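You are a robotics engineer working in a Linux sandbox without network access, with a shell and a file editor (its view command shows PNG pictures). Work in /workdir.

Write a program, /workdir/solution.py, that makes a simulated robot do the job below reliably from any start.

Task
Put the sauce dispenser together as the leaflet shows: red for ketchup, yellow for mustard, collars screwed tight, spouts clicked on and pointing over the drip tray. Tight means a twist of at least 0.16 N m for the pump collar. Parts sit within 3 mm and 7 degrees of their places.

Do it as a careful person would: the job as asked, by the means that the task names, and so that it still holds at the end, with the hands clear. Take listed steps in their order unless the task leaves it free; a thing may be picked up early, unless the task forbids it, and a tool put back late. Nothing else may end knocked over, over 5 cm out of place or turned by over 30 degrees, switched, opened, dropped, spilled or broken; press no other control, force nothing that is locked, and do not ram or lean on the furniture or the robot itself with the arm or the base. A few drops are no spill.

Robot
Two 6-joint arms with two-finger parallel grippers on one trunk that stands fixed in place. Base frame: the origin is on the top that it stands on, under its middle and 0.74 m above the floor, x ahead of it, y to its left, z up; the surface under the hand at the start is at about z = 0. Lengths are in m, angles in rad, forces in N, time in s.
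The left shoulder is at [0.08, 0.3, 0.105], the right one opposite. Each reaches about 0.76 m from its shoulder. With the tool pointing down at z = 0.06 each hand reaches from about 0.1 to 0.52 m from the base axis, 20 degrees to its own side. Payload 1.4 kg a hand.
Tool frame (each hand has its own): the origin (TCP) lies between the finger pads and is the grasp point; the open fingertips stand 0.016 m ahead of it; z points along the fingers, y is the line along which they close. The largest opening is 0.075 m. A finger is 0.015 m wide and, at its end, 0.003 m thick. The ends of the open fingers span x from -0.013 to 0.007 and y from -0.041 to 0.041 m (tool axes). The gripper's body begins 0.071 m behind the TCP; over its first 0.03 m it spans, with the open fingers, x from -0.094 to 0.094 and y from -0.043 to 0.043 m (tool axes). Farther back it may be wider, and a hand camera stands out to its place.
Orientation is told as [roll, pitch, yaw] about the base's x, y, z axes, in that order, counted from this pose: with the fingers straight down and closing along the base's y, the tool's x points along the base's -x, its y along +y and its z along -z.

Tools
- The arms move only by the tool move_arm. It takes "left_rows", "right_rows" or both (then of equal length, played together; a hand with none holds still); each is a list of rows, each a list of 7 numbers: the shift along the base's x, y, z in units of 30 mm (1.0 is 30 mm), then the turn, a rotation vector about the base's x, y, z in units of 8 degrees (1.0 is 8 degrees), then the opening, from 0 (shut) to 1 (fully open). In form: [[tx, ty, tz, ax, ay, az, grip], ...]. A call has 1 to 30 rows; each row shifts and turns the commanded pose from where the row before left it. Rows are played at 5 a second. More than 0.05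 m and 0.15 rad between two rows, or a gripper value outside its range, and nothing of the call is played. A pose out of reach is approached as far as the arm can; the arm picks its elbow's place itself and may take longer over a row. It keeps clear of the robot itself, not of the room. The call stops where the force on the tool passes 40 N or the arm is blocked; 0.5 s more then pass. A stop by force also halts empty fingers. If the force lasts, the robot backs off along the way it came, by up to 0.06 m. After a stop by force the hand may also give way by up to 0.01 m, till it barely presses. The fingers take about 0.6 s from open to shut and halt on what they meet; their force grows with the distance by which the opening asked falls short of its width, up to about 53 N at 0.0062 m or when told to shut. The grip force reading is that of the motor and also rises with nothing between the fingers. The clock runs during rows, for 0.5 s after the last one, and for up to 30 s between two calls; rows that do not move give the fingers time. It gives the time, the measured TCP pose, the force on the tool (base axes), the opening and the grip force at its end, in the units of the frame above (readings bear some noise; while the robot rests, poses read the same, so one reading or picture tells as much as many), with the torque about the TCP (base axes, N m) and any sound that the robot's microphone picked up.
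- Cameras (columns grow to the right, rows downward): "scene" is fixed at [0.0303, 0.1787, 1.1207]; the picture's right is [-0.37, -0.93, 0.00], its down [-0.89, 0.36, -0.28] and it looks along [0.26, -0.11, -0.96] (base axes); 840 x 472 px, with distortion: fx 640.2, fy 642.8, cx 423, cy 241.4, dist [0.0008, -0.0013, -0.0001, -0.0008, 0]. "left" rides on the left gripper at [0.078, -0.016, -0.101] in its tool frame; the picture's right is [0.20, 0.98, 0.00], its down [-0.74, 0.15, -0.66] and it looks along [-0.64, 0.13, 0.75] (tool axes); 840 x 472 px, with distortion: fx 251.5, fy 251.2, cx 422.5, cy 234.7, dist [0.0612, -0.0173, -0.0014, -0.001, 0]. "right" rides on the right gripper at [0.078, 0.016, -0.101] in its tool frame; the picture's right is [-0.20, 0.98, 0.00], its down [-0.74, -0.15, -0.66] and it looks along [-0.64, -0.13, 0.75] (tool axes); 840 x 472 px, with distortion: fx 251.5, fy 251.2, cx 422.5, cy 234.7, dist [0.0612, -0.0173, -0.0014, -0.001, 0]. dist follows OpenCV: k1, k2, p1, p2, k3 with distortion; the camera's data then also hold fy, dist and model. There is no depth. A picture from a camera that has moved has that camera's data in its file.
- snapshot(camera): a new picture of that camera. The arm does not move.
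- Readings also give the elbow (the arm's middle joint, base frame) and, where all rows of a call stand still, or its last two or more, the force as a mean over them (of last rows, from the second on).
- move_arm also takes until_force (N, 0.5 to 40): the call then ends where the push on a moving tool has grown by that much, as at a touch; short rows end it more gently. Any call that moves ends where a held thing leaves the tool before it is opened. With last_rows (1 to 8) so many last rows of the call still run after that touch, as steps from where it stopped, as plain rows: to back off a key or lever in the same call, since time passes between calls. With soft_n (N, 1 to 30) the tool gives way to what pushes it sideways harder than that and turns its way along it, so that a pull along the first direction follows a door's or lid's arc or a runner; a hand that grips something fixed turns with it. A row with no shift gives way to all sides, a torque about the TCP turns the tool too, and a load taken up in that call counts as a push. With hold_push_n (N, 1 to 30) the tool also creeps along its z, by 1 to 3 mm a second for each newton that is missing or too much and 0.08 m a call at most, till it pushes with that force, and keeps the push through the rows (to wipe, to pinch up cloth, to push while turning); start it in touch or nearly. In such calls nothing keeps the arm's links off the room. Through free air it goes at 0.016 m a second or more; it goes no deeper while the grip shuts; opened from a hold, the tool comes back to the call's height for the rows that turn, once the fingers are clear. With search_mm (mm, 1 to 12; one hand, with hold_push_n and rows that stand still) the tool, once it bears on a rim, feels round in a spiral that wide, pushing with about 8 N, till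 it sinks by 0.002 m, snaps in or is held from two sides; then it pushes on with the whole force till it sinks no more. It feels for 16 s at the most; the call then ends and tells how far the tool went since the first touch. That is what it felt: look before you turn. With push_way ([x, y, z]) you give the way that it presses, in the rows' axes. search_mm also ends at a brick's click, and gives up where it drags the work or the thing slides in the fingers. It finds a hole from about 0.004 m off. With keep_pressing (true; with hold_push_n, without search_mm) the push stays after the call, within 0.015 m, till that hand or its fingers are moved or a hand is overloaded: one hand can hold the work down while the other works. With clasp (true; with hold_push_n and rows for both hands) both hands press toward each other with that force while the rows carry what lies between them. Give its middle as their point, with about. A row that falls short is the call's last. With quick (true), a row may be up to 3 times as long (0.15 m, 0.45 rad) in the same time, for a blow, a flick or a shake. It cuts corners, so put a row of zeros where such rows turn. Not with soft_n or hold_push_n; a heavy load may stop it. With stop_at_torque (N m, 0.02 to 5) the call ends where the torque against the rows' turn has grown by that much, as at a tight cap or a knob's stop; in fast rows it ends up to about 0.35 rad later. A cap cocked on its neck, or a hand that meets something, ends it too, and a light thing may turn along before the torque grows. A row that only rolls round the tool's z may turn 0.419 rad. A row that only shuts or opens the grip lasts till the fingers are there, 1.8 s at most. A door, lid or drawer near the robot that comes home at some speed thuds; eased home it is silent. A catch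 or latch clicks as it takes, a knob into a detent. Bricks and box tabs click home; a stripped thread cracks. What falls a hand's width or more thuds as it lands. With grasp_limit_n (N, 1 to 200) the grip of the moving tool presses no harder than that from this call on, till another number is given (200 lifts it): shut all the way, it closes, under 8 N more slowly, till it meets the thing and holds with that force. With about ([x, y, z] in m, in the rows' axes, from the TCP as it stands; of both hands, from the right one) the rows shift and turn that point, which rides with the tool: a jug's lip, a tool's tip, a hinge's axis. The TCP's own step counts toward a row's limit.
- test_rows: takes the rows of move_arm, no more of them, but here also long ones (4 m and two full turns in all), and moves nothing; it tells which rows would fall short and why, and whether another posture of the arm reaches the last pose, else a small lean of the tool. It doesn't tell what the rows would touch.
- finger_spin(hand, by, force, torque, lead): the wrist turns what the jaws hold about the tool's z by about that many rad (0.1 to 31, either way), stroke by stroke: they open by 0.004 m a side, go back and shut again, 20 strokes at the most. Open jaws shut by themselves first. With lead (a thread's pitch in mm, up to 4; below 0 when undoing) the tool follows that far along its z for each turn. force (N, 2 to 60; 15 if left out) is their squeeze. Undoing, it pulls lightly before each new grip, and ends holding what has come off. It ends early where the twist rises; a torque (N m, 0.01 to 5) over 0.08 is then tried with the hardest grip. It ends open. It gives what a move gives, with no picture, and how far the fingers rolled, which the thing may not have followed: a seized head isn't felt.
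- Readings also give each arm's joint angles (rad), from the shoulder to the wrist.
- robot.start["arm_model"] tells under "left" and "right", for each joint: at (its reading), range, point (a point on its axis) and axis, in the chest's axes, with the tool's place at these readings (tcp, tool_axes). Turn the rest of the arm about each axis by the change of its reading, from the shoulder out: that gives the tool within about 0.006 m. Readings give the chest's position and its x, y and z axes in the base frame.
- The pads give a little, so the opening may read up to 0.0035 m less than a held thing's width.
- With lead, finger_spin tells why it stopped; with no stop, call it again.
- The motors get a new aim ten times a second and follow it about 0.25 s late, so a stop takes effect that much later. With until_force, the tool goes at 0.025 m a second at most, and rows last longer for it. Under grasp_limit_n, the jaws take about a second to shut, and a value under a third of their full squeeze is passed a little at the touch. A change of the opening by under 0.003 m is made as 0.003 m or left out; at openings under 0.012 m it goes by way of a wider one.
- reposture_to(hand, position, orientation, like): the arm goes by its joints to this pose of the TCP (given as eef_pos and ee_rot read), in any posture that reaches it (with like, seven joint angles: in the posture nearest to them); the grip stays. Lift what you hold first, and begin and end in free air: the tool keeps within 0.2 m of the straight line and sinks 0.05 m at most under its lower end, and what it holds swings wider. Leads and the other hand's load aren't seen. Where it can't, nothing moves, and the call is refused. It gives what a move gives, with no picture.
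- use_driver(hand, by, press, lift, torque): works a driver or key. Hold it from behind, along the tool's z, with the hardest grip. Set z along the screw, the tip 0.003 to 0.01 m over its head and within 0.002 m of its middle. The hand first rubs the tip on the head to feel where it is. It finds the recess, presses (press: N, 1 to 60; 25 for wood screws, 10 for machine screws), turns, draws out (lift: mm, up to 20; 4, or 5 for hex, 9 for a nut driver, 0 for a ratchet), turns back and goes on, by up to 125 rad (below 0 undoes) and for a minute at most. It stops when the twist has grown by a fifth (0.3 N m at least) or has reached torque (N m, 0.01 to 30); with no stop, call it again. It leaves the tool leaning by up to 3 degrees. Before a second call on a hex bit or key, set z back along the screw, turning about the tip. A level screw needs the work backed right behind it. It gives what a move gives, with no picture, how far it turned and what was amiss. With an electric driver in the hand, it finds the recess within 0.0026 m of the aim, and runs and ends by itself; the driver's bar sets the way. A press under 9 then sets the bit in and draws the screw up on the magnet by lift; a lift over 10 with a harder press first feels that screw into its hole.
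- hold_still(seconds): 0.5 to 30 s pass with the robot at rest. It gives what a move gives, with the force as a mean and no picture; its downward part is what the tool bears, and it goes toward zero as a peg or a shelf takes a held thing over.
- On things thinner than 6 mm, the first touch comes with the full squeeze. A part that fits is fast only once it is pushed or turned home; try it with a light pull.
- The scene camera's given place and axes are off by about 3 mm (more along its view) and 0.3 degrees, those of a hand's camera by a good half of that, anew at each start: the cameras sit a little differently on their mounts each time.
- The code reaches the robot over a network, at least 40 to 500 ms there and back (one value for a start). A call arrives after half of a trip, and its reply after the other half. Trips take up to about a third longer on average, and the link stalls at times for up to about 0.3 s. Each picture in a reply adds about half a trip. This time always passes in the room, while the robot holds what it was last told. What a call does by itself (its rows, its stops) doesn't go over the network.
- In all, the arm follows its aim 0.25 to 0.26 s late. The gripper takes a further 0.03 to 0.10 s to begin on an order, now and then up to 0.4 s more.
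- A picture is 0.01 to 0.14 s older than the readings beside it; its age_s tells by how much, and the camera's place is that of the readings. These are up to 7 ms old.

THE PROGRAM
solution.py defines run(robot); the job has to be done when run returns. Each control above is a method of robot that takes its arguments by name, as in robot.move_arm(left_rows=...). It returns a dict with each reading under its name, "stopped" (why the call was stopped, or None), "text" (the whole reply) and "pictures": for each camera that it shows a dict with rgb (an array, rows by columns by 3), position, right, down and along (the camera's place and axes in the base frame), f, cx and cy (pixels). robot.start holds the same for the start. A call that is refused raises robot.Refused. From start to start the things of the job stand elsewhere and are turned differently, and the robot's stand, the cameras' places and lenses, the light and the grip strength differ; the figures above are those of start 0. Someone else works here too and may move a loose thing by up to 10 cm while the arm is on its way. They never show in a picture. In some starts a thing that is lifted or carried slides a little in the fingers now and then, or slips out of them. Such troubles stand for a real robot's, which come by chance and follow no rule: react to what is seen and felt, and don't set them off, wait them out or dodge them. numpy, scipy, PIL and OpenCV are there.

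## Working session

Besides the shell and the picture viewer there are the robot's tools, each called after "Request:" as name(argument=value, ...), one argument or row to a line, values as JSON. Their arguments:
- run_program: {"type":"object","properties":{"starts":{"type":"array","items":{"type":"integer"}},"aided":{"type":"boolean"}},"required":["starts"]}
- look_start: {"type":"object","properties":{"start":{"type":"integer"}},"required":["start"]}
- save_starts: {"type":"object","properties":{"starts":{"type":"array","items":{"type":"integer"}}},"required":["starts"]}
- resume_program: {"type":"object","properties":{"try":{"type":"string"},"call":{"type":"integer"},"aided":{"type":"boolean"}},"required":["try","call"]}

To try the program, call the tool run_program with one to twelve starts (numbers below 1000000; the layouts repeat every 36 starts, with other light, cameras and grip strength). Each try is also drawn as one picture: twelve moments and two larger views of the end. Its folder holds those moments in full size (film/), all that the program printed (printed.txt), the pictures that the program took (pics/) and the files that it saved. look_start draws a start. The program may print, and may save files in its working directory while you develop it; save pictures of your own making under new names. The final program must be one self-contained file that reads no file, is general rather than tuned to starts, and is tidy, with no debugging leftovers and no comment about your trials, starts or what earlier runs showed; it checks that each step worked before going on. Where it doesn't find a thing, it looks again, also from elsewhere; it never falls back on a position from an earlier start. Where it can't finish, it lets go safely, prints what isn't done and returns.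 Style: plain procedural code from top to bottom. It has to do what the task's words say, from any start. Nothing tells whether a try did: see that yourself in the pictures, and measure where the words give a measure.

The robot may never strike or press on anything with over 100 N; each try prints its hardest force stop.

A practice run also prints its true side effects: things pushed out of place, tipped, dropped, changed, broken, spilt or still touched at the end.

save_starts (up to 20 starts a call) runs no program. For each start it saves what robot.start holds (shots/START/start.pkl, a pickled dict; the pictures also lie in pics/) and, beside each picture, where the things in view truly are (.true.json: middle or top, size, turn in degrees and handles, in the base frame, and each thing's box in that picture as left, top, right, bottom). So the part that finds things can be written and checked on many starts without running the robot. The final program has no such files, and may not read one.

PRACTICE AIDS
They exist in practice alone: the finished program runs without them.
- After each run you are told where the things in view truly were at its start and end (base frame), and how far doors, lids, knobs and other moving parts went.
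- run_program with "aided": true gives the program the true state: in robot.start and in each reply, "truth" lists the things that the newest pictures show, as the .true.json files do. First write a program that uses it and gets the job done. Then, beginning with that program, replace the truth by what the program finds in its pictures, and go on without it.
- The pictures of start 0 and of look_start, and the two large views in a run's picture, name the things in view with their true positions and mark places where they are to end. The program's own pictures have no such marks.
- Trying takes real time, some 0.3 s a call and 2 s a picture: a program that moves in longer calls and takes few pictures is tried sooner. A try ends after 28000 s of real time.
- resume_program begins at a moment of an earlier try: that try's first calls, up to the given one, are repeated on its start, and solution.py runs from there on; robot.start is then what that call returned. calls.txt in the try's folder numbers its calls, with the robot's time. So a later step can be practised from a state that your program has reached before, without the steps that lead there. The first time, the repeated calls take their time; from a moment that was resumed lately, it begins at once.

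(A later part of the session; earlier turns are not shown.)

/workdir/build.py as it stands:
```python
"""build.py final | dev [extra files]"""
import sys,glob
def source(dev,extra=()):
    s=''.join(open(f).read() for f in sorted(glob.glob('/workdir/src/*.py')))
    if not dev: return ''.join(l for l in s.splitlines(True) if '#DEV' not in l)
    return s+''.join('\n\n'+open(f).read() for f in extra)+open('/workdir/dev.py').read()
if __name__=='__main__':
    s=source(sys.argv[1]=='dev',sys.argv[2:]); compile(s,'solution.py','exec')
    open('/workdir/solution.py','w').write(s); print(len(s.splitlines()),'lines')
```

View /workdir/v/a.png

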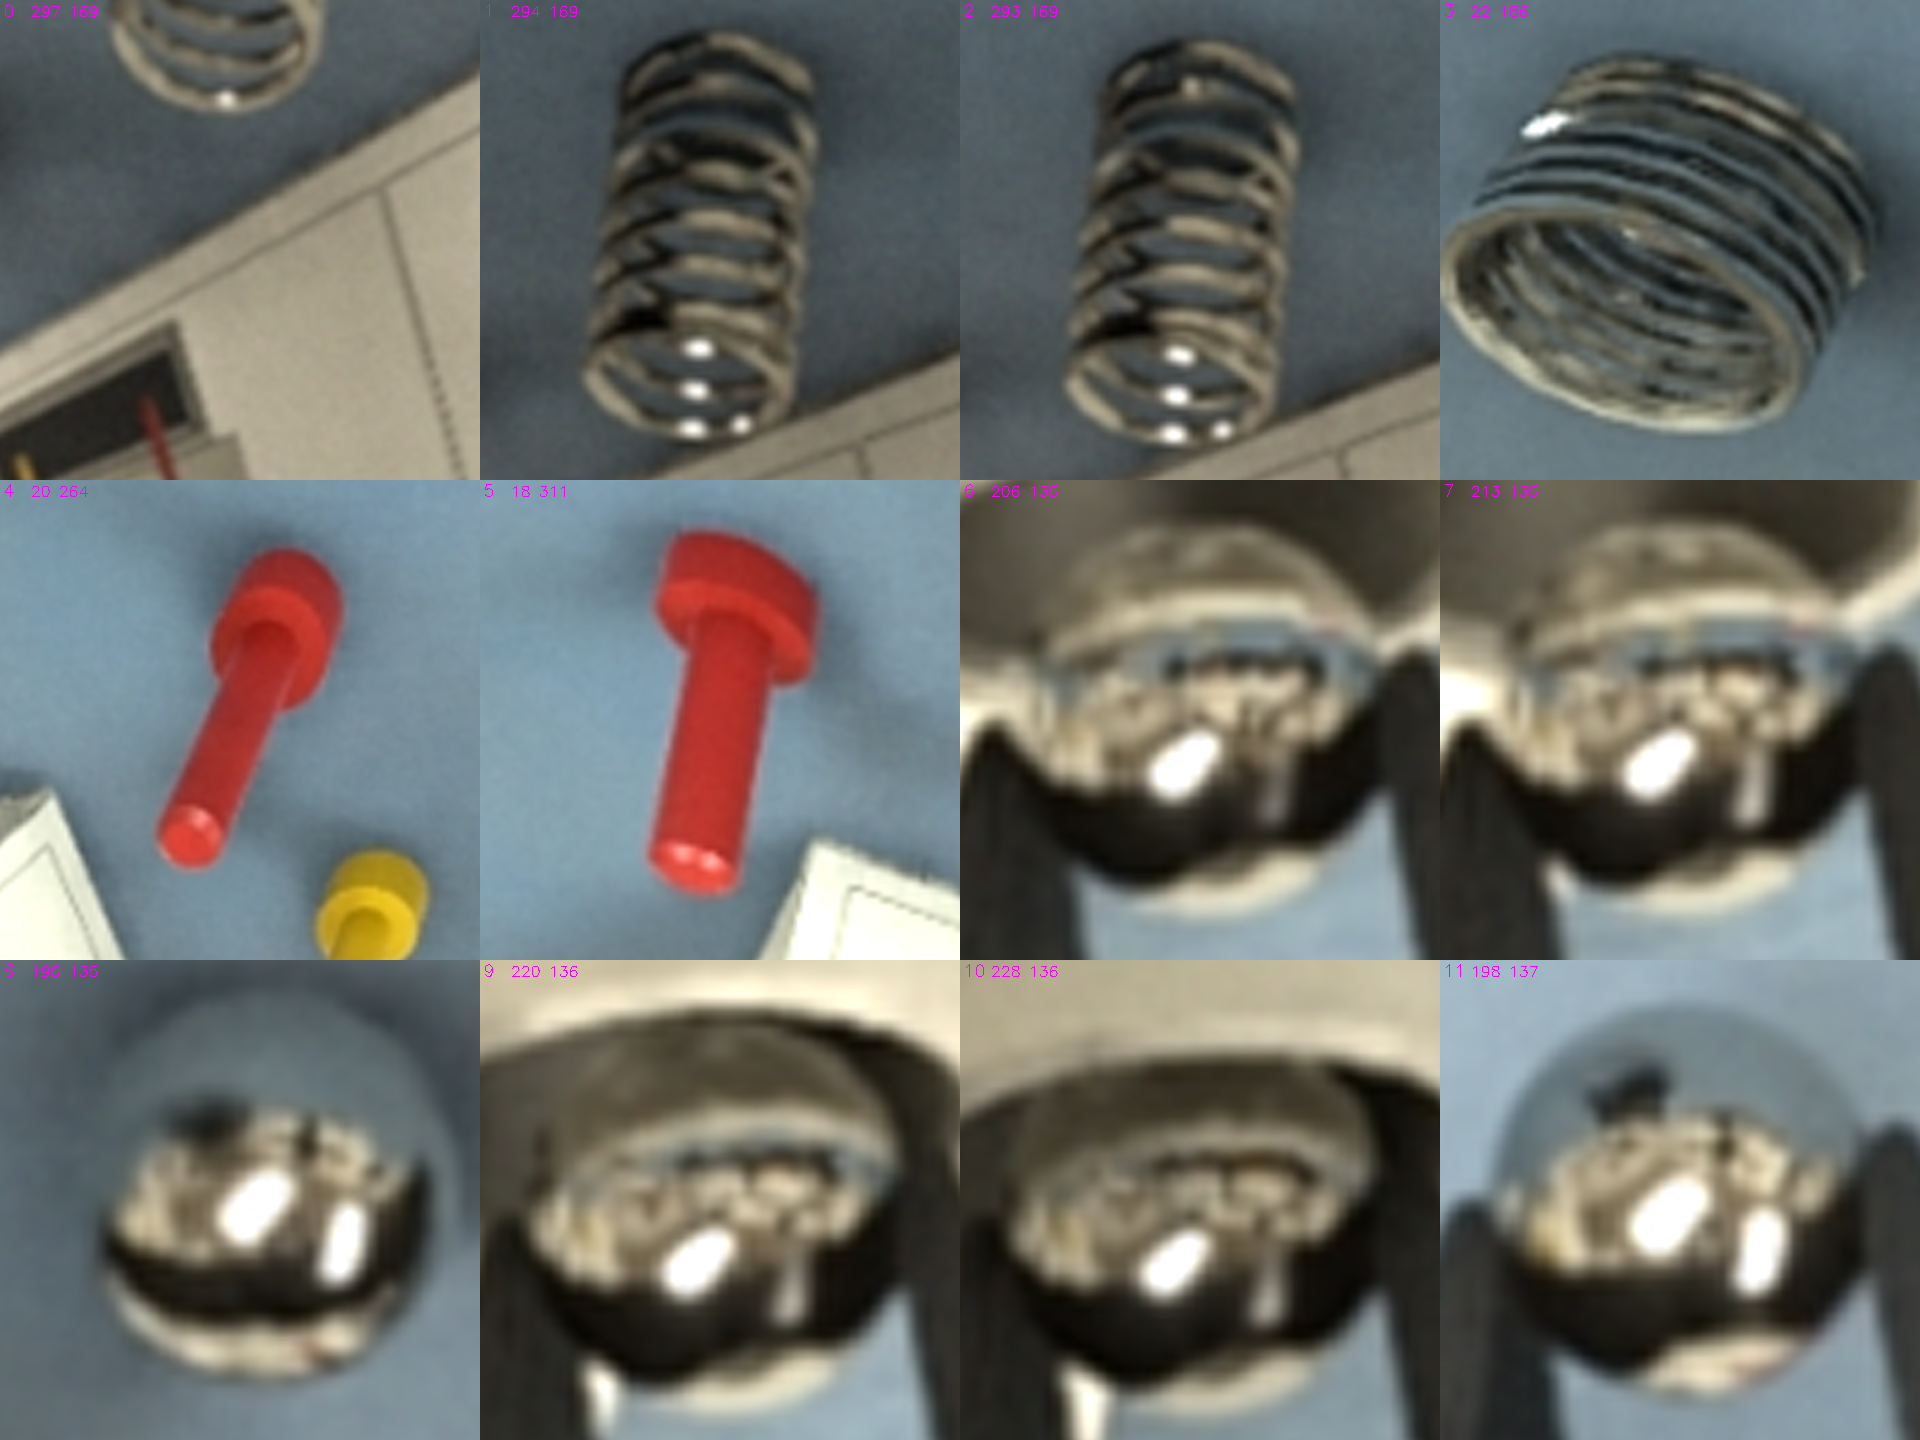

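```bash
cd /workdir && ls && wc -l src/* exp.py dev.py build.py && cat src/a_head.py src/b_shapes.py
```

```text
an.py
ba.py
ba2.py
ba3.py
build.py
cal1.pkl
cal2.pkl
cal3.pkl
cal4.pkl
calib.py
crop.py
dev.py
errm.py
exp.py
exp1.py
jl.py
lg.py
maps.py
mont.py
old
pics
pl.py
runs
shots
show.py
solution.py
src
start0
t.py
tr.py
v
   72 src/a_head.py
  145 src/b_shapes.py
  110 src/c_arm.py
  149 src/d_motion.py
  170 src/e_sight.py
  105 src/f_plan.py
  128 src/h_calib.py
   83 src/i_grasp.py
  110 exp.py
   99 dev.py
    9 build.py
 1180 total
"""Assembles the sauce dispenser in the leaflet's order.

Poses are 4x4 matrices in a frame whose z = 0 is the table top. The scene camera maps
the table, the hand cameras calibrate the arms on that map, and every part is then
picked, lined up over its place by sight, fitted and checked.
"""
from itertools import combinations
from types import SimpleNamespace

import cv2
import numpy as np
from scipy.spatial.transform import Rotation

MM, DEG = 0.001, np.pi / 180
SIDE, OTHER = {"left": 1.0, "right": -1.0}, {"left": "right", "right": "left"}
S = SimpleNamespace()  # all that the program knows about the robot and the table


# ---------------------------------------------------------------- geometry

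def shift(x=0.0, y=0.0, z=0.0):
    T = np.tile(np.eye(4), np.broadcast(x, y, z).shape + (1, 1))
    T[..., 0, 3], T[..., 1, 3], T[..., 2, 3] = x, y, z
    return T


def turn(axis, angle):
    i, j = {"x": (1, 2), "y": (2, 0), "z": (0, 1)}[axis]
    T = np.tile(np.eye(4), np.shape(angle) + (1, 1))
    T[..., i, i] = T[..., j, j] = np.cos(angle)
    T[..., j, i], T[..., i, j] = np.sin(angle), -np.sin(angle)
    return T


def pose(place, axes):
    T = shift(*place)
    T[:3, :3] = axes
    return T


def apply(T, points):
    return points @ np.swapaxes(T[..., :3, :3], -1, -2) + (T[..., None, :3, 3] if T.ndim > 2 else T[:3, 3])


def nudged(T, step):
    """T shifted by step[:3] and turned about its own origin by step[3:], in the outer axes."""
    return pose(T[:3, 3] + step[:3], cv2.Rodrigues(np.array(step[3:], float))[0] @ T[:3, :3])


def difference(T, origin):
    """The step that nudges origin to T."""
    return np.r_[T[:3, 3] - origin[:3, 3], Rotation.from_matrix(T[:3, :3] @ origin[:3, :3].T).as_rotvec()]


def axes_along(direction):
    z = direction / norm(direction)
    x = np.cross([0, 1, 0] if abs(z[1]) < 0.9 else [1, 0, 0], z)
    x /= norm(x)
    return np.array([x, np.cross(z, x), z]).T


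def heading(T):
    return np.arctan2(T[1, 0], T[0, 0])


def leaning(T):
    return np.arccos(np.clip(T[2, 2], -1, 1))


inv, norm = np.linalg.inv, np.linalg.norm
DOWN = turn("y", np.pi)


# ---------------------------------------------------------------- the parts' shapes (mm)

def solid(form, T, size):
    return SimpleNamespace(form=form, T=T, back=inv(T), size=np.array(size, float) * MM)


def cylinder(radius, z0, z1, x=0, y=0, top=None):
    return solid("cylinder", shift(x * MM, y * MM, z0 * MM), [radius, top or radius, z1 - z0])


def tube(radius, a, b):
    along = np.subtract(b, a)
    return solid("cylinder", pose(np.multiply(a, MM), axes_along(along)), [radius, radius, norm(along)])


def box(low, high):
    return solid("box", shift(*np.add(low, high) / 2 * MM), np.subtract(high, low) / 2)


def ring(radius, z, x=0, y=0):
    return solid("ring", shift(x * MM, y * MM, z * MM), [radius])


SHAPES = {
    "dispenser": [box([-115, -18.4, 0], [115, 81.6, 90]), box([-99, -81.3, 0], [99, -18.4, 9])]
    + [s for x in (-60, 60) for s in (cylinder(24, 90, 104, x, 31.6), ring(18.4, 104, x, 31.6))],
    "tray": [box([-94, -24, 1], [94, 24, 22])],
    "barrel": [cylinder(18, 2.3, 75), cylinder(23, 75, 79), cylinder(18, 79, 97), ring(13.9, 97),
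               cylinder(15.8, 0, 2.3, top=18)],
    "ball": [solid("sphere", shift(z=9.5 * MM), [9.5])],
    "spring": [cylinder(13, 0, 40)],
    "plunger": [cylinder(13, 0, 16), cylinder(6.5, 16, 80)],
    "collar": [cylinder(29, 0, 18.7), cylinder(29, 18.7, 23, top=23.7), cylinder(23.7, 23, 40), ring(7.4, 40)],
    "spout": [cylinder(17, 0, 26), cylinder(17, 26, 30, top=14), tube(4.2, [0, 0, 19.5], [0, -73, 19.5]),
              tube(4.2, [0, -73, 19.5], [0, -81, 9.3])],
    "rest": [box([-50, -20, 0], [50, 20, 14])],
}
LABELS = {"red": box([-105, -18.7, 50], [-15, -18.4, 75]), "yellow": box([15, -18.7, 50], [105, -18.4, 75])}
SHAPES["dispenser"] += LABELS.values()
NECKS = {"red": shift(-60 * MM, 31.6 * MM), "yellow": shift(60 * MM, 31.6 * MM)}

ANGLES = (np.arange(48) + 0.5) * 2 * np.pi / 48
CIRCLE = np.c_[np.cos(ANGLES), np.sin(ANGLES), 0 * ANGLES]
CORNERS = np.array([[x, y, z] for x in (-1, 1) for y in (-1, 1) for z in (-1, 1)], float)


def corners(s):
    """Points whose convex hull is the solid."""
    if s.form == "box":
        return apply(s.T, CORNERS * s.size)
    if s.form == "sphere":
        return apply(s.T, np.vstack([CIRCLE[::3] * np.cos(a) + [0, 0, np.sin(a)] for a in np.arange(-3, 4) / 2]) * s.size)
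    if s.form == "ring":
        return apply(s.T, CIRCLE[::2] * s.size)
    return apply(s.T, np.vstack([CIRCLE[::2] * s.size[0], CIRCLE[::2] * s.size[1] + [0, 0, s.size[2]]]))


HULLS = {kind: [corners(s) for s in shape if s.form != "ring"] for kind, shape in SHAPES.items()}
POINTS = {kind: np.vstack(hulls) for kind, hulls in HULLS.items()}
MIDDLE = {kind: (points.min(0) + points.max(0)) / 2 for kind, points in POINTS.items()}
RADIUS = {kind: norm(points - MIDDLE[kind], axis=1).max() for kind, points in POINTS.items()}


def distance_to(kind, points):
    """Signed distance of points (in the part's frame) from the part."""
    nearest = np.full(points.shape[:-1], np.inf)
    for s in SHAPES[kind]:
        if s.form == "ring":
            continue
        p = apply(s.back, points)
        if s.form == "box":
            d = abs(p) - s.size
        elif s.form == "sphere":
            d = norm(p, axis=-1, keepdims=True) - s.size
        else:
            d = np.stack([norm(p[..., :2], axis=-1) - s.size[:2].max(), abs(p[..., 2] - s.size[2] / 2) - s.size[2] / 2], -1)
        nearest = np.minimum(nearest, norm(np.maximum(d, 0), axis=-1) + np.minimum(d.max(-1), 0))
    return nearest


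def hides(kind, points, eye):
    """Which points the part hides from the eye (all in the part's frame)."""
    hidden = np.zeros(len(points), bool)
    for s in SHAPES[kind]:
        if s.form == "ring":
            continue
        p = apply(s.back, points)
        ray = apply(s.back, eye) - p + 1e-12
        enter, leave = np.zeros(len(p)), np.ones(len(p))
        slabs = []
        if s.form == "box":
            slabs = [(k, 2e-5 - s.size[k], s.size[k] - 2e-5) for k in range(3)]
        else:
            n = 3 if s.form == "sphere" else 2
            a, b = (ray[:, :n] ** 2).sum(1), (p[:, :n] * ray[:, :n]).sum(1)
            root = np.sqrt(np.maximum(b * b - a * ((p[:, :n] ** 2).sum(1) - (s.size[:2].min() - 2e-4) ** 2), 0))
            enter, leave = np.maximum(enter, (-b - root) / a), np.minimum(leave, (root - b) / a)
            if n == 2:
                slabs = [(2, 2e-5, s.size[2] - 2e-5)]
        for k, low, high in slabs:
            t0, t1 = (low - p[:, k]) / ray[:, k], (high - p[:, k]) / ray[:, k]
            enter, leave = np.maximum(enter, np.minimum(t0, t1)), np.minimum(leave, np.maximum(t0, t1))
        hidden |= leave > enter + 1e-6
    return hidden


def outline(kind, eye):
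    """The part's edges and silhouette as seen from the eye: points, and steps to their neighbours."""
    points, steps = [], []
    for s in SHAPES[kind]:
        e = apply(s.back, eye)
        rings, lines = [], []
        if s.form == "ring":
            rings = [CIRCLE * s.size]
        elif s.form == "sphere":
            k = s.size[0] / norm(e)
            rings = [(CIRCLE * np.sqrt(1 - k * k) + [0, 0, k]) * s.size @ axes_along(e).T]
        elif s.form == "box":
            lines = [(a * s.size, b * s.size) for a in CORNERS for b in CORNERS if (b >= a).all() and (b - a).sum() == 2]
        else:
            rings = [CIRCLE * s.size[0], CIRCLE * s.size[1] + [0, 0, s.size[2]]]
            for side in (-1, 1):
                a = np.arctan2(e[1], e[0]) + side * np.arccos(min(1, s.size[0] / (norm(e[:2]) + 1e-9)))
                out = np.array([np.cos(a), np.sin(a), 0])
                lines.append((out * s.size[0], out * s.size[1] + [0, 0, s.size[2]]))
        for r in rings:
            points.append(apply(s.T, r))
            steps.append((np.roll(r, -1, 0) - np.roll(r, 1, 0)) / 2 @ s.T[:3, :3].T)
        for a, b in lines:
            n = min(int(norm(b - a) / (2.5 * MM)), 40)
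            if n:
                points.append(apply(s.T, a + (b - a) * (np.arange(n)[:, None] + 0.5) / n))
                steps.append(np.tile(s.T[:3, :3] @ (b - a) / n, (n, 1)))
    return np.vstack(points), np.vstack(steps)


def new_thing(kind, colour, T):
    """state is loose, held or fitted; a fitted part's seat is its pose on the dispenser."""
    return SimpleNamespace(kind=kind, colour=colour, T=T, state="loose", seat=None)


def middle_of(thing):
    return apply(thing.T, MIDDLE[thing.kind])
```

```bash
cd /workdir && cat src/c_arm.py src/d_motion.py
```

```text
# ---------------------------------------------------------------- the arms

# Joints: base, shoulder, elbow, wrist pitch, wrist yaw, roll.
SHOULDER, UPPER_ARM, FOREARM, FOREARM_BEND, WRIST = shift(0.02, 0, 0.1053), 0.264, 0.2522, 0.2405, 0.0742
TCP_ON_WRIST = shift(0.0445, 0, 0.166)
JOINT_LOW = np.array([-2.58, -1.535, 0.3, -1.535, -1.535, -2.059])
JOINT_HIGH = np.array([2.58, 2.059, 3.05, 1.535, 1.535, 2.059])
FRICTION = np.array([6.5, 22, 17, 22, 15, 11]) * 1e-3  # how far a moving joint trails its command
DROOP = np.array([0, -4, 1, -1, 0, 0]) * 1e-3  # where the command lies when friction bears nothing
KICK = np.array([14, 40, 31, 39, 30, 24]) * 1e-3  # the short pulse that just frees a joint
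JUMP = np.array([3, 3.5, 4, 2.5, 2, 2.5]) * 1e-3  # how unevenly it then moves
STIFFNESS = np.array([80, 80, 80, 10, 10, 10.0])
SAG = np.array([0.4, 0.4, 0.7]) * DEG
FULL_OPENING = 0.075
# Calibration of an arm: joint offsets, shift of its base, shift and turn of its camera.
ARM_DOUBT = np.r_[np.array([0.5, 0.5, 0.5, 3, 3, 3]) * DEG, [15 * MM] * 3, [1.5 * MM] * 3, [0.2 * DEG] * 3]


def base_of(hand):
    return np.array([0.06, 0.3 * SIDE[hand], 0.0])


def links(hand, q):
    """Frames at the shoulder, the elbow, the wrist's pitch joint, its middle, and the tool."""
    shoulder = shift(*base_of(hand)) @ turn("z", q[..., 0]) @ SHOULDER @ turn("y", q[..., 1])
    elbow = shoulder @ shift(z=UPPER_ARM) @ turn("y", q[..., 2] - FOREARM_BEND)
    pitch = elbow @ shift(z=FOREARM) @ turn("y", q[..., 3] + FOREARM_BEND)
    wrist = pitch @ shift(z=WRIST)
    return shoulder, elbow, pitch, wrist, wrist @ turn("x", -q[..., 4]) @ turn("z", -q[..., 5]) @ TCP_ON_WRIST


def solve_joints(hand, T):
    """Inverse of links(); NaN where the pose is out of reach."""
    w = (T @ inv(TCP_ON_WRIST))[..., :3, 3] - base_of(hand)
    swing = np.arctan2(w[..., 1], w[..., 0])
    local = turn("z", -swing) @ T
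    pitch = np.arctan2(local[..., 0, 2], local[..., 2, 2]) % (2 * np.pi)
    x = np.hypot(w[..., 0], w[..., 1]) - SHOULDER[0, 3] - WRIST * np.sin(pitch)
    z = w[..., 2] - SHOULDER[2, 3] - WRIST * np.cos(pitch)
    cosine = (x * x + z * z - UPPER_ARM ** 2 - FOREARM ** 2) / (2 * UPPER_ARM * FOREARM)
    bend = np.arccos(np.where(abs(cosine) < 1, cosine, np.nan))
    lift = np.arctan2(x, z) - np.arctan2(FOREARM * np.sin(bend), UPPER_ARM + FOREARM * np.cos(bend))
    return np.stack([swing, lift, bend + FOREARM_BEND, pitch - lift - bend - FOREARM_BEND,
                     np.arcsin(np.clip(local[..., 1, 2], -1, 1)), -np.arctan2(local[..., 1, 0], local[..., 1, 1])], -1)


def joint_room(q):
    return np.nan_to_num(np.minimum(q - JOINT_LOW, JOINT_HIGH - q).min(-1), nan=-1.0)


def joint_error(q, calibration):
    """True joint angles less the read ones."""
    lever = np.sin(np.cumsum(q[..., 1:4], -1) - [0, FOREARM_BEND, 0])
    error = np.zeros(q.shape) + calibration[:6]
    error[..., 1:4] += SAG * lever @ np.array([[0.6, 0, 0], [0.4, 1, 0], [0, 0, 1]])
    return error


def true_links(hand, q, calibration=None):
    calibration = S.calibration[hand] if calibration is None else calibration
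    return [shift(*calibration[6:9]) @ T for T in links(hand, q + joint_error(q, calibration))]


def tool_at(hand, q):
    return true_links(hand, q)[-1]


def joints_for(hand, T):
    """The joint readings at which the tool truly stands at T."""
    calibration = S.calibration[hand]
    q = solve_joints(hand, shift(*-calibration[6:9]) @ T)
    return q - joint_error(q - joint_error(q, calibration), calibration)


def camera_at(hand, q, calibration):
    return true_links(hand, q, calibration)[-1] @ nudged(S.mount[hand], calibration[9:])


def jacobian(hand, point):
    """How a point that rides on the tool shifts and turns with each joint."""
    frames = tool_at(hand, S.q[hand] + np.vstack([np.zeros(6), np.eye(6) * 1e-5])) @ shift(*point)
    return np.array([difference(T, frames[0]) for T in frames[1:]]).T / 1e-5


# Balls (x, y, z, radius in mm) that fill the robot. A finger's y counts from its pad.
FINGER_BALLS = np.array([[2, 1, 12, 4], [2, 1, 3, 5], [-7, 1, 2, 5], [1, 2, -12, 7], [-14, 2, -12, 7],
                         [-2, 5, -28, 10], [-20, 5, -28, 10], [-5, 10, -45, 13], [-28, 10, -45, 13],
                         [-7, 12, -60, 14], [-30, 12, -60, 14], [-55, 12, -62, 14]]) * MM
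BODY_BALLS = np.array([[x, y, -80, 18] for x in (-10, -44, -78) for y in (-28, 0, 28)]
                      + [[-44.5, 0, z, 34] for z in (-112, -140, -170)]
                      + [[84, -17, -107, 17], [52, -12, -114, 11], [25, -8, -120, 11], [0, -4, -125, 11]]) * MM
LINK_BALLS = [np.array(balls) * MM for balls in (
    [[0, 0, -50, 48], [0, 0, 0, 50], [0, 0, 60, 42], [0, 0, 115, 38], [0, 0, 170, 42], [0, 0, 220, 52]],
    [[0, 0, 0, 54], [-40, 0, 40, 45], [-45, 0, 90, 38], [-32, 0, 140, 36], [-18, 0, 190, 38]],
    [[0, 0, 0, 46]], [[-55, 0, -5, 42]])]
ARM_BALL_COUNT = sum(len(balls) for balls in LINK_BALLS)
TRUNK_BALLS = np.array([[0, 0, 15, 52]] + [[0, 0, z, 42 if z < 120 else 30] for z in range(60, 900, 30)]) * MM


def hand_balls(hand, opening):
    finger = FINGER_BALLS + [0, opening / 2, 0, 0]
    return np.vstack([finger, finger * [1, -1, 1, 1], BODY_BALLS * [1, SIDE[hand], 1, 1]])


def arm_balls(hand, q, on_tool):
    groups = LINK_BALLS + [on_tool]
    centres = [apply(T, balls[:, :3]) for T, balls in zip(true_links(hand, q), groups)]
    return np.concatenate(centres, -2), np.concatenate([balls[:, 3] for balls in groups])


# ---------------------------------------------------------------- moving

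def read_pose(reply, hand):
    axes = Rotation.from_euler("xyz", reply[hand + "_ee_rot"]).as_matrix()
    return pose(reply[hand + "_eef_pos"], axes) @ DOWN


def take_readings(reply):
    S.reply = reply
    S.heard += reply["text"].lower().count("click")
    for hand in SIDE:
        S.q[hand] = solve_joints(hand, read_pose(reply, hand))
        S.opening[hand] = reply[hand + "_opening"]
        if S.held[hand]:
            S.held[hand].T = tool_now(hand) @ S.held[hand].in_hand


def begin(robot):
    S.robot, S.heard, S.things, S.scene_error = robot, 0, [], np.zeros(6)
    S.room = np.ones(MAP_SIZE, np.float32)
    S.q, S.opening, S.held, S.synced = {}, {}, dict.fromkeys(SIDE), dict.fromkeys(SIDE, False)
    S.grip = dict.fromkeys(SIDE, 1.0)
    S.kick = {hand: np.array([KICK, KICK]) for hand in SIDE}
    S.calibration = {hand: np.zeros(15) for hand in SIDE}
    take_readings(robot.start)
    S.home, S.command = dict(S.q), dict(S.q)
    S.mount = {hand: inv(read_pose(robot.start, hand)) @ camera_pose(robot.start["pictures"][hand]) for hand in SIDE}


def tool_now(hand):
    return tool_at(hand, S.q[hand])


def rows_through(hand, commands):
    """Rows of move_arm that take the commanded joint angles through the given ones."""
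    rows, before = [], S.command[hand]
    for q in np.clip(commands, JOINT_LOW + 0.004, JOINT_HIGH - 0.004):
        for count in range(1, 200):
            poses = links(hand, np.linspace(before, q, count + 1))[-1]
            shifts = np.diff(poses[:, :3, 3], axis=0)
            turns = Rotation.from_matrix(poses[1:, :3, :3] @ np.swapaxes(poses[:-1, :3, :3], 1, 2)).as_rotvec()
            if norm(shifts, axis=1).max() < 0.048 and norm(turns, axis=1).max() < 0.145:
                break
        rows += np.c_[shifts / 0.03, turns / (8 * DEG), [S.grip[hand]] * count].tolist()
        before = q
    S.command[hand] = before
    return rows


def send(hand, commands, **options):
    """Plays joint commands. False if the call was cut short; the command is then no longer known."""
    rows = rows_through(hand, commands)
    for k in range(0, len(rows), 30):
        take_readings(S.robot.move_arm(**{hand + "_rows": rows[k:k + 30]}, **options))
        if S.reply["stopped"] or (abs(S.q[hand] - S.command[hand]) > 0.35).any():
            S.command[hand], S.synced[hand] = S.q[hand].copy(), False
            return False
    return True


def resync(hand):
    """In free air: commands the pose that the hand has, so that the command is known again."""
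    q = np.clip(S.q[hand], JOINT_LOW + 0.05, JOINT_HIGH - 0.05)
    T = links(hand, q)[-1]
    angles = Rotation.from_matrix((T @ inv(DOWN))[:3, :3]).as_euler("xyz")
    try:
        take_readings(S.robot.reposture_to(hand=hand, position=T[:3, 3].tolist(), orientation=angles.tolist(),
                                           like=S.reply[hand + "_joint angles"]))
    except S.robot.Refused:
        return
    S.command[hand], S.synced[hand] = q, True


def follow(hand, path, push=0.0):
    """Moves along a path of joint readings, each command leading its joint by the friction.

    The last command lies where friction holds the joints best. push is added to all commands.
    """
    before, lead, commands = S.q[hand], np.zeros(6), []
    for q in path:
        moving = abs(q - before) > 2.5e-3
        lead = np.where(moving, np.sign(q - before) * FRICTION, lead)
        before = np.where(moving, q, before)
        commands.append(q + lead)
    return send(hand, np.array(commands + [commands[-1], path[-1]]) + DROOP + push)


def line_to(hand, goal, step=12 * MM):
    """Joint readings along the straight line to the goal, or None if it leaves the arm's reach."""
    start = tool_now(hand)
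    whole = difference(goal, start)
    count = int(max(norm(whole[:3]) / step, norm(whole[3:]) / (6 * step))) + 1
    path = joints_for(hand, np.array([nudged(start, whole * min(k / (count - 0.6), 1)) for k in range(1, count + 1)]))
    return path if joint_room(path).min() > -0.03 else None


def glide(hand, goal, step=12 * MM):
    path = line_to(hand, goal, step)
    return path is not None and follow(hand, path)


def pulse(hand, steps):
    """Jogs joints by small steps: a short command past their stiction, then back to rest."""
    start, way = S.q[hand], np.sign(steps)
    which = (way > 0).astype(int), np.arange(6)
    rest = start + DROOP + steps
    send(hand, [rest + way * S.kick[hand][which], rest])
    short = (start + steps - S.q[hand]) * way
    S.kick[hand][which] = np.clip(S.kick[hand][which] + np.clip(0.8 * short, -4e-3, 4e-3), 0.6 * KICK, 1.6 * KICK)


JOINT_SETS = [list(joints) for n in (1, 2, 3, 4) for joints in combinations(range(6), n)]


def trim(hand, goal, point, weights):
    """Brings a point of the tool nearer to where the goal pose has it, by the joints that do so most surely.

    weights (6x6) says how much each part of the error matters.
    """
    J = weights @ jacobian(hand, point)
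    wanted = weights @ difference(goal @ shift(*point), tool_now(hand) @ shift(*point))
    options = []
    for joints in JOINT_SETS:
        steps = np.zeros(6)
        steps[joints] = np.linalg.lstsq(J[:, joints], wanted, rcond=None)[0]
        scatter = norm(J, axis=0) * (steps != 0) * (JUMP + 0.2 * abs(steps))
        options.append((norm(J @ steps - wanted) ** 2 + 0.5 * scatter @ scatter, steps))
    steps = min(options, key=lambda option: option[0])[1]
    pulse(hand, steps * min(1, 0.03 / abs(steps).max()))


def settle(hand, goal, within=1.5 * MM, tries=6):
    """Brings the tool to the goal by its readings. True if it gets that close."""
    weights = np.diag([1, 1, 1, 0.03, 0.03, 0.03])
    for attempt in range(tries + 1):
        miss = norm(weights @ difference(goal, tool_now(hand)))
        if miss < within or attempt == tries:
            return miss < within
        if miss > 9 * MM:
            glide(hand, goal)
        else:
            trim(hand, goal, np.zeros(3), weights)


def set_grip(hand, opening, force=200):
    S.grip[hand] = float(np.clip(opening / FULL_OPENING, 0, 1))
    take_readings(S.robot.move_arm(**{hand + "_rows": [[0.0] * 6 + [S.grip[hand]]] * 2}, grasp_limit_n=force))
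```

```bash
cd /workdir && cat src/e_sight.py src/f_plan.py
```

```text
# ---------------------------------------------------------------- pictures

FINGER_HULLS = [np.array(points) * MM for points in (
    [[7, 0, 16], [7, 3, 16], [-4, 0, 15], [-4, 3, 15], [8, 0, -15], [8, 7, -15], [-22, 0, -15], [-22, 7, -15]],
    [[8, 0, -15], [8, 7, -15], [-22, 0, -15], [-22, 7, -15], [8, 25, -53], [8, 26, -70], [8, 0, -70], [-55, 0, -70],
     [-55, 26, -70]])]
BODY_HULL = corners(box([-94, -48, -110], [8, 48, -63]))


def camera_pose(picture):
    axes = np.array([picture["right"], picture["down"], picture["along"]]).T
    return pose(picture["position"], Rotation.from_matrix(axes).as_matrix())


def project(view, points):
    p = (points - view.T[:3, 3]) @ view.T[:3, :3]
    xy = p[..., :2] / np.maximum(p[..., 2:], 1e-3)
    x, y = xy[..., 0], xy[..., 1]
    k1, k2, p1, p2, k3 = view.dist
    r2 = np.minimum(x * x + y * y, 4.2)
    scale = 1 + r2 * (k1 + r2 * (k2 + r2 * k3))
    bent = np.stack([x * scale + 2 * p1 * x * y + p2 * (r2 + 2 * x * x),
                     y * scale + p1 * (r2 + 2 * y * y) + 2 * p2 * x * y], -1)
    return np.clip(bent * view.f + view.centre, -3000, 3000)


def at_pixels(image, pixels, outside=0):
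    x, y = np.round(pixels[..., 0]).astype(int), np.round(pixels[..., 1]).astype(int)
    inside = (x >= 2) & (y >= 2) & (x < image.shape[1] - 2) & (y < image.shape[0] - 2)
    return np.where(inside, image[y * inside, x * inside], outside)


def paint(mask, pixels):
    cv2.fillConvexPoly(mask, cv2.convexHull(np.round(pixels * 16).astype(np.int32)), 1, shift=4)


def robot_mask(view):
    """The pixels that the robot may cover."""
    mask = np.zeros(view.image.shape[:2], np.uint8)
    groups = [(TRUNK_BALLS[:, :3], TRUNK_BALLS[:, 3])]
    for hand in SIDE:
        centres, radii = arm_balls(hand, S.q[hand], hand_balls(hand, S.opening[hand]))
        if hand == view.camera:
            tool = view.T @ inv(nudged(S.mount[hand], S.calibration[hand][9:]))
            fingers = [(hull + [0, S.opening[hand] / 2, 0]) * [1, s, 1] for hull in FINGER_HULLS for s in (-1, 1)]
            for hull in fingers + [BODY_HULL]:
                paint(mask, project(view, apply(tool, hull)))
            centres, radii = centres[:6], radii[:6]
        else:
            radii = radii + 6 * MM
        groups.append((centres, radii))
        plate = base_of(hand) + CORNERS * [0.04, 0.105, 0.002]
        if ((plate - view.T[:3, 3]) @ view.T[:3, 2]).min() > 0.02:
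            paint(mask, project(view, plate))
    for centres, radii in groups:
        for centre, radius in zip(centres - view.T[:3, 3], radii):
            if centre @ view.T[:3, 2] > 1.2 * radius:
                rim = CIRCLE[::3] @ axes_along(centre).T * radius / np.sqrt(1 - (radius / norm(centre)) ** 2)
                paint(mask, project(view, view.T[:3, 3] + centre + rim))
    return cv2.dilate(mask, np.ones((3, 3) if view.camera == "scene" else (7, 7))) > 0


def view_of(camera, picture):
    view = SimpleNamespace(camera=camera, image=cv2.GaussianBlur(picture["rgb"].astype(np.float32), (0, 0), 0.6),
                           f=np.array([picture["f"], picture.get("fy", picture["f"])]),
                           centre=np.array([picture["cx"], picture["cy"]]), dist=picture.get("dist", np.zeros(5)),
                           given=camera_pose(picture), colours=None)
    if camera == "scene":
        view.T = nudged(view.given, S.scene_error)
    else:
        view.q = S.q[camera] = solve_joints(camera, view.given @ inv(S.mount[camera]))
        view.T = camera_at(camera, view.q, S.calibration[camera])
        if S.held[camera]:
            S.held[camera].T = tool_now(camera) @ S.held[camera].in_hand
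    view.robot = robot_mask(view)
    view.n = D.n  #DEV
    return view


def look(camera):
    return view_of(camera, S.robot.snapshot(camera=camera)["pictures"][camera])


# ---------------------------------------------------------------- fitting shapes to edges

def in_the_way(view, points, but):
    """Which points other things hide."""
    eye, hidden = view.T[:3, 3], np.zeros(len(points), bool)
    rays = (points - eye) / norm(points - eye, axis=1, keepdims=True)
    for thing in S.things:
        near = norm(np.cross(rays, middle_of(thing) - eye), axis=1) < RADIUS[thing.kind]
        if thing is not but and near.any():
            back = inv(thing.T)
            hidden[near] |= hides(thing.kind, apply(back, points[near]), apply(back, eye))
    return hidden


def edge_offsets(view, pixels, normals, reach):
    """Along each normal: the distance to the likeliest edge in the picture, and its strength."""
    pitch = 0.5 if reach <= 6 else 1.0
    along = np.arange(-reach - 1, reach + 1.01, pitch)
    profile = 0
    for side in (-1, 0, 1):
        grid = ((pixels + side * normals[:, ::-1] * [1, -1])[:, None] + along[:, None] * normals[:, None]).astype(np.float32)
        profile = profile + cv2.remap(view.image, grid, None, cv2.INTER_LINEAR, borderMode=cv2.BORDER_REPLICATE) / 3
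    slope = norm(profile[:, 2:] - profile[:, :-2], axis=2) / (2 * pitch)
    before, here, after, along = slope[:, :-2], slope[:, 1:-1], slope[:, 2:], along[2:-2]
    merit = ((here >= before) & (here > after)) * np.sqrt(here) * np.exp(-(along / reach) ** 2)
    best = np.arange(len(pixels)), merit.argmax(1)
    a, b, c = before[best], here[best], after[best]
    return along[best[1]] + pitch * np.clip(0.5 * (a - c) / np.minimum(a - 2 * b + c, -1e-6), -0.5, 0.5), b * (merit[best] > 0)


def edge_terms(view, thing, pivot, reach):
    """For the thing's visible edges: how they move as it shifts and turns about the pivot, and where the picture has them."""
    eye = apply(inv(thing.T), view.T[:3, 3])
    local, steps = outline(thing.kind, eye)
    points, steps = apply(thing.T, local), steps @ thing.T[:3, :3].T
    pixels = project(view, points)
    seen = ~at_pixels(view.robot, pixels, True)
    seen[seen] = ~hides(thing.kind, local[seen], eye)
    seen[seen] = ~in_the_way(view, points[seen], thing)
    if seen.sum() < 8:
        return None
    points, pixels = points[seen], pixels[seen]
    tangents = (project(view, points + 0.1 * steps[seen]) - pixels) * 10
    length = norm(tangents, axis=1) + 1e-9
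    normals = tangents[:, ::-1] * [1, -1] / length[:, None]
    pull = np.stack([((project(view, points + 1e-5 * e) - pixels) * normals).sum(1) / 1e-5 for e in np.eye(3)], 1)
    offsets, strength = edge_offsets(view, pixels, normals, reach)
    return SimpleNamespace(J=np.c_[pull, np.cross(points - pivot, pull)], offsets=offsets, strength=strength,
                           points=points, pixels=pixels, normals=normals, spacing=np.minimum(length / 3, 1))


def confirmed(found):
    """The share of the expected edges that the picture shows."""
    return sum(t.spacing @ ((abs(t.offsets) < 0.9) & (t.strength > 2.5)) for t in found) / (1 + sum(t.spacing.sum() for t in found))


def robust(terms, residuals, reach):
    return terms.spacing * np.minimum(terms.strength / 8, 1) ** 2 / 0.6 ** 2 / (1 + (residuals / (0.35 * reach)) ** 2) ** 2


def refine(view, thing, T, doubt, prior=None, reaches=(5, 3, 2, 2), axes=np.eye(3)):
    """Fits the thing's pose to the picture's edges; doubt is its spread about prior, in the given axes.

    The dispenser is fitted together with the parts on it. Gives the pose, and the share of the
    visible edges that the picture confirms.
    """
    prior = T if prior is None else prior
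    frame = np.kron(np.eye(2), axes)
    belief = frame @ np.diag(1 / np.square(doubt)) @ frame.T
    members = [(thing, np.eye(4))] + [(t, t.seat) for t in S.things if t.state == "fitted" and thing.kind == "dispenser"]
    kept, match = [member.T for member, _ in members], 0.0
    for reach in reaches:
        for member, seat in members:
            member.T = T @ seat
        found = [terms for terms in (edge_terms(view, member, T[:3, 3], reach) for member, _ in members) if terms]
        if not found:
            break
        terms = SimpleNamespace(**{name: np.concatenate([getattr(t, name) for t in found]) for name in vars(found[0])})
        step = np.zeros(6)
        for _ in range(4):
            weighted = terms.J.T * robust(terms, terms.offsets - terms.J @ step, reach)
            step = np.linalg.solve(weighted @ terms.J + belief, weighted @ terms.offsets - belief @ difference(T, prior))
        T, match = nudged(T, step), confirmed([terms])
    for (member, _), before in zip(members, kept):
        member.T = before
    return T, match


# ---------------------------------------------------------------- keeping clear

CELL, MAP_CORNER, MAP_SIZE = 0.01, np.array([-0.5, -1.2]), (170, 240)
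FOREIGN_HEIGHT = 0.29  # how high anything that is no part of the job is taken to be
SURFACE_BALLS = {kind: np.insert(outline(kind, np.array([1, 0.3, 0.5]))[0][::5], 3, 2 * MM, axis=1) for kind in SHAPES}


def on_map(layer, points):
    cell = np.clip(np.round((points[..., :2] - MAP_CORNER) / CELL).astype(int), 0, np.subtract(MAP_SIZE, 1))
    return layer[cell[..., 0], cell[..., 1]]


def gap_to_things(centres, radii, skip=None):
    """For each ball, the gap to the nearest thing on the table; gaps over 6 cm aren't told apart."""
    radii = np.broadcast_to(radii, centres.shape[:-1])
    gap = np.maximum(on_map(S.room, centres), centres[..., 2] - FOREIGN_HEIGHT) - radii
    for thing in S.things:
        near = norm(centres - middle_of(thing), axis=-1) < RADIUS[thing.kind] + radii + 0.06
        if thing is not skip and thing.state != "held" and near.any():
            gap[near] = np.minimum(gap[near], distance_to(thing.kind, apply(inv(thing.T), centres[near])) - radii[near])
    return np.minimum(gap, 0.06)


def gap_between(centres, radii, others, other_radii):
    squares = (centres ** 2).sum(-1)[..., None] - 2 * centres @ np.swapaxes(others, -1, -2) + (others ** 2).sum(-1)[..., None, :]
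    return (np.sqrt(np.maximum(squares, 0)) - radii[:, None] - other_radii).min((-1, -2))


def clearance(hand, q, opening, skip=None, other_arm=False, load=True):
    """For each row of joint readings, the least gap between the arm (with what it holds) and all else."""
    on_tool, held = hand_balls(hand, opening), S.held[hand]
    on_tool[2 * len(FINGER_BALLS):, 3] += 3 * MM
    if held and load:
        on_tool = np.vstack([on_tool, np.c_[apply(held.in_hand, SURFACE_BALLS[held.kind][:, :3]), SURFACE_BALLS[held.kind][:, 3]]])
    centres, radii = arm_balls(hand, q, on_tool)
    gap = gap_between(centres[:, ARM_BALL_COUNT:], radii[ARM_BALL_COUNT:], centres[:, :6], radii[:6])
    centres, radii = centres[:, 2:], radii[2:]
    gap = np.minimum(gap, gap_between(centres, radii, TRUNK_BALLS[:, :3], TRUNK_BALLS[:, 3] + 8 * MM))
    if other_arm:
        other = OTHER[hand]
        gap = np.minimum(gap, gap_between(centres, radii + 15 * MM, *arm_balls(other, S.q[other], hand_balls(other, FULL_OPENING))))
    return np.minimum(gap, np.minimum(centres[..., 2] - radii + 2 * MM, gap_to_things(centres, radii, skip)).min(1))


def leg(a, b):
    return np.linspace(a, b, int(abs((b - a) * [1.5, 1.5, 1, 0.7, 0.6, 0.4]).max() / 0.04) + 2)


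def find_path(hand, goal):
    """Joint readings that lead to the goal through free air, or None."""
    start = S.q[hand]
    ends = np.array([start, goal])
    places, gaps = tool_at(hand, ends)[:, :3, 3], clearance(hand, ends, S.opening[hand], other_arm=True)
    lifts = np.array([[0, 0, 0, 0], [0, -0.15, 0, 0], [0, -0.2, 0.15, 0], [0, -0.35, 0, 0], [0, -0.45, 0.35, 0], [0, -0.6, 0, 0],
                      [0, 0, -0.3, 0], [0, -0.2, -0.4, 0], [0, -0.8, 0.4, 0], [0, -1, 0.3, 0], [0, -1.3, 0.6, 0]])
    outs, ins = (np.clip(np.vstack([q + np.pad(lifts, ((0, 0), (0, 2))), np.r_[q[0], TUCKED[1:]]]), np.minimum(JOINT_LOW + 0.05, q),
                         np.maximum(JOINT_HIGH - 0.05, q)) for q in ends)
    pairs = sorted(((a, b) for a in outs for b in ins), key=lambda p: norm(p[0] - start) + norm(p[1] - p[0]) + norm(goal - p[1]))
    for margin in (30 * MM, 15 * MM):
        checked = {}

        def free(a, b):
            key = a.tobytes() + b.tobytes()
            if key not in checked:
                path = leg(a, b)
                away = norm(tool_at(hand, path)[:, None, :3, 3] - places, axis=2)
                needed = np.minimum(margin, (gaps - 3 * MM + away * margin / 0.12).min(1))
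                checked[key] = (clearance(hand, path, S.opening[hand], other_arm=True) >= needed).all()
            return checked[key]

        for a, b in pairs:
            if free(start, a) and free(b, goal) and free(a, b):
                return [a, b, goal]
    return None


def travel(hand, goal):
    """Takes the arm to the given joint readings, round what is in the way."""
    if not S.synced[hand]:
        resync(hand)
    corners_of_path = find_path(hand, goal)
    if corners_of_path is None:
        return False
    path, before = [], S.q[hand]
    for q in corners_of_path:
        if norm(q - before) > 1e-6:
            path += [before + (q - before) * share for share in (0.06, 0.94, 1)]
            before = q
    return not path or follow(hand, path)


TUCKED = np.array([0, -0.75, 1.75, 1.2, 0, 0])


def park(hand, swings=(0.9, 0.5, 1.3, 0, -0.4)):
    """Folds the arm up, out of the other one's and the scene camera's way."""
    for swing in swings:
        goal = TUCKED + [swing * SIDE[hand], 0, 0, 0, 0, 0]
        if abs(S.q[hand] - goal).max() < 0.1:
            return True
        if clearance(hand, goal[None], S.opening[hand], other_arm=True)[0] > 30 * MM and travel(hand, goal):
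            return True
    return False
```

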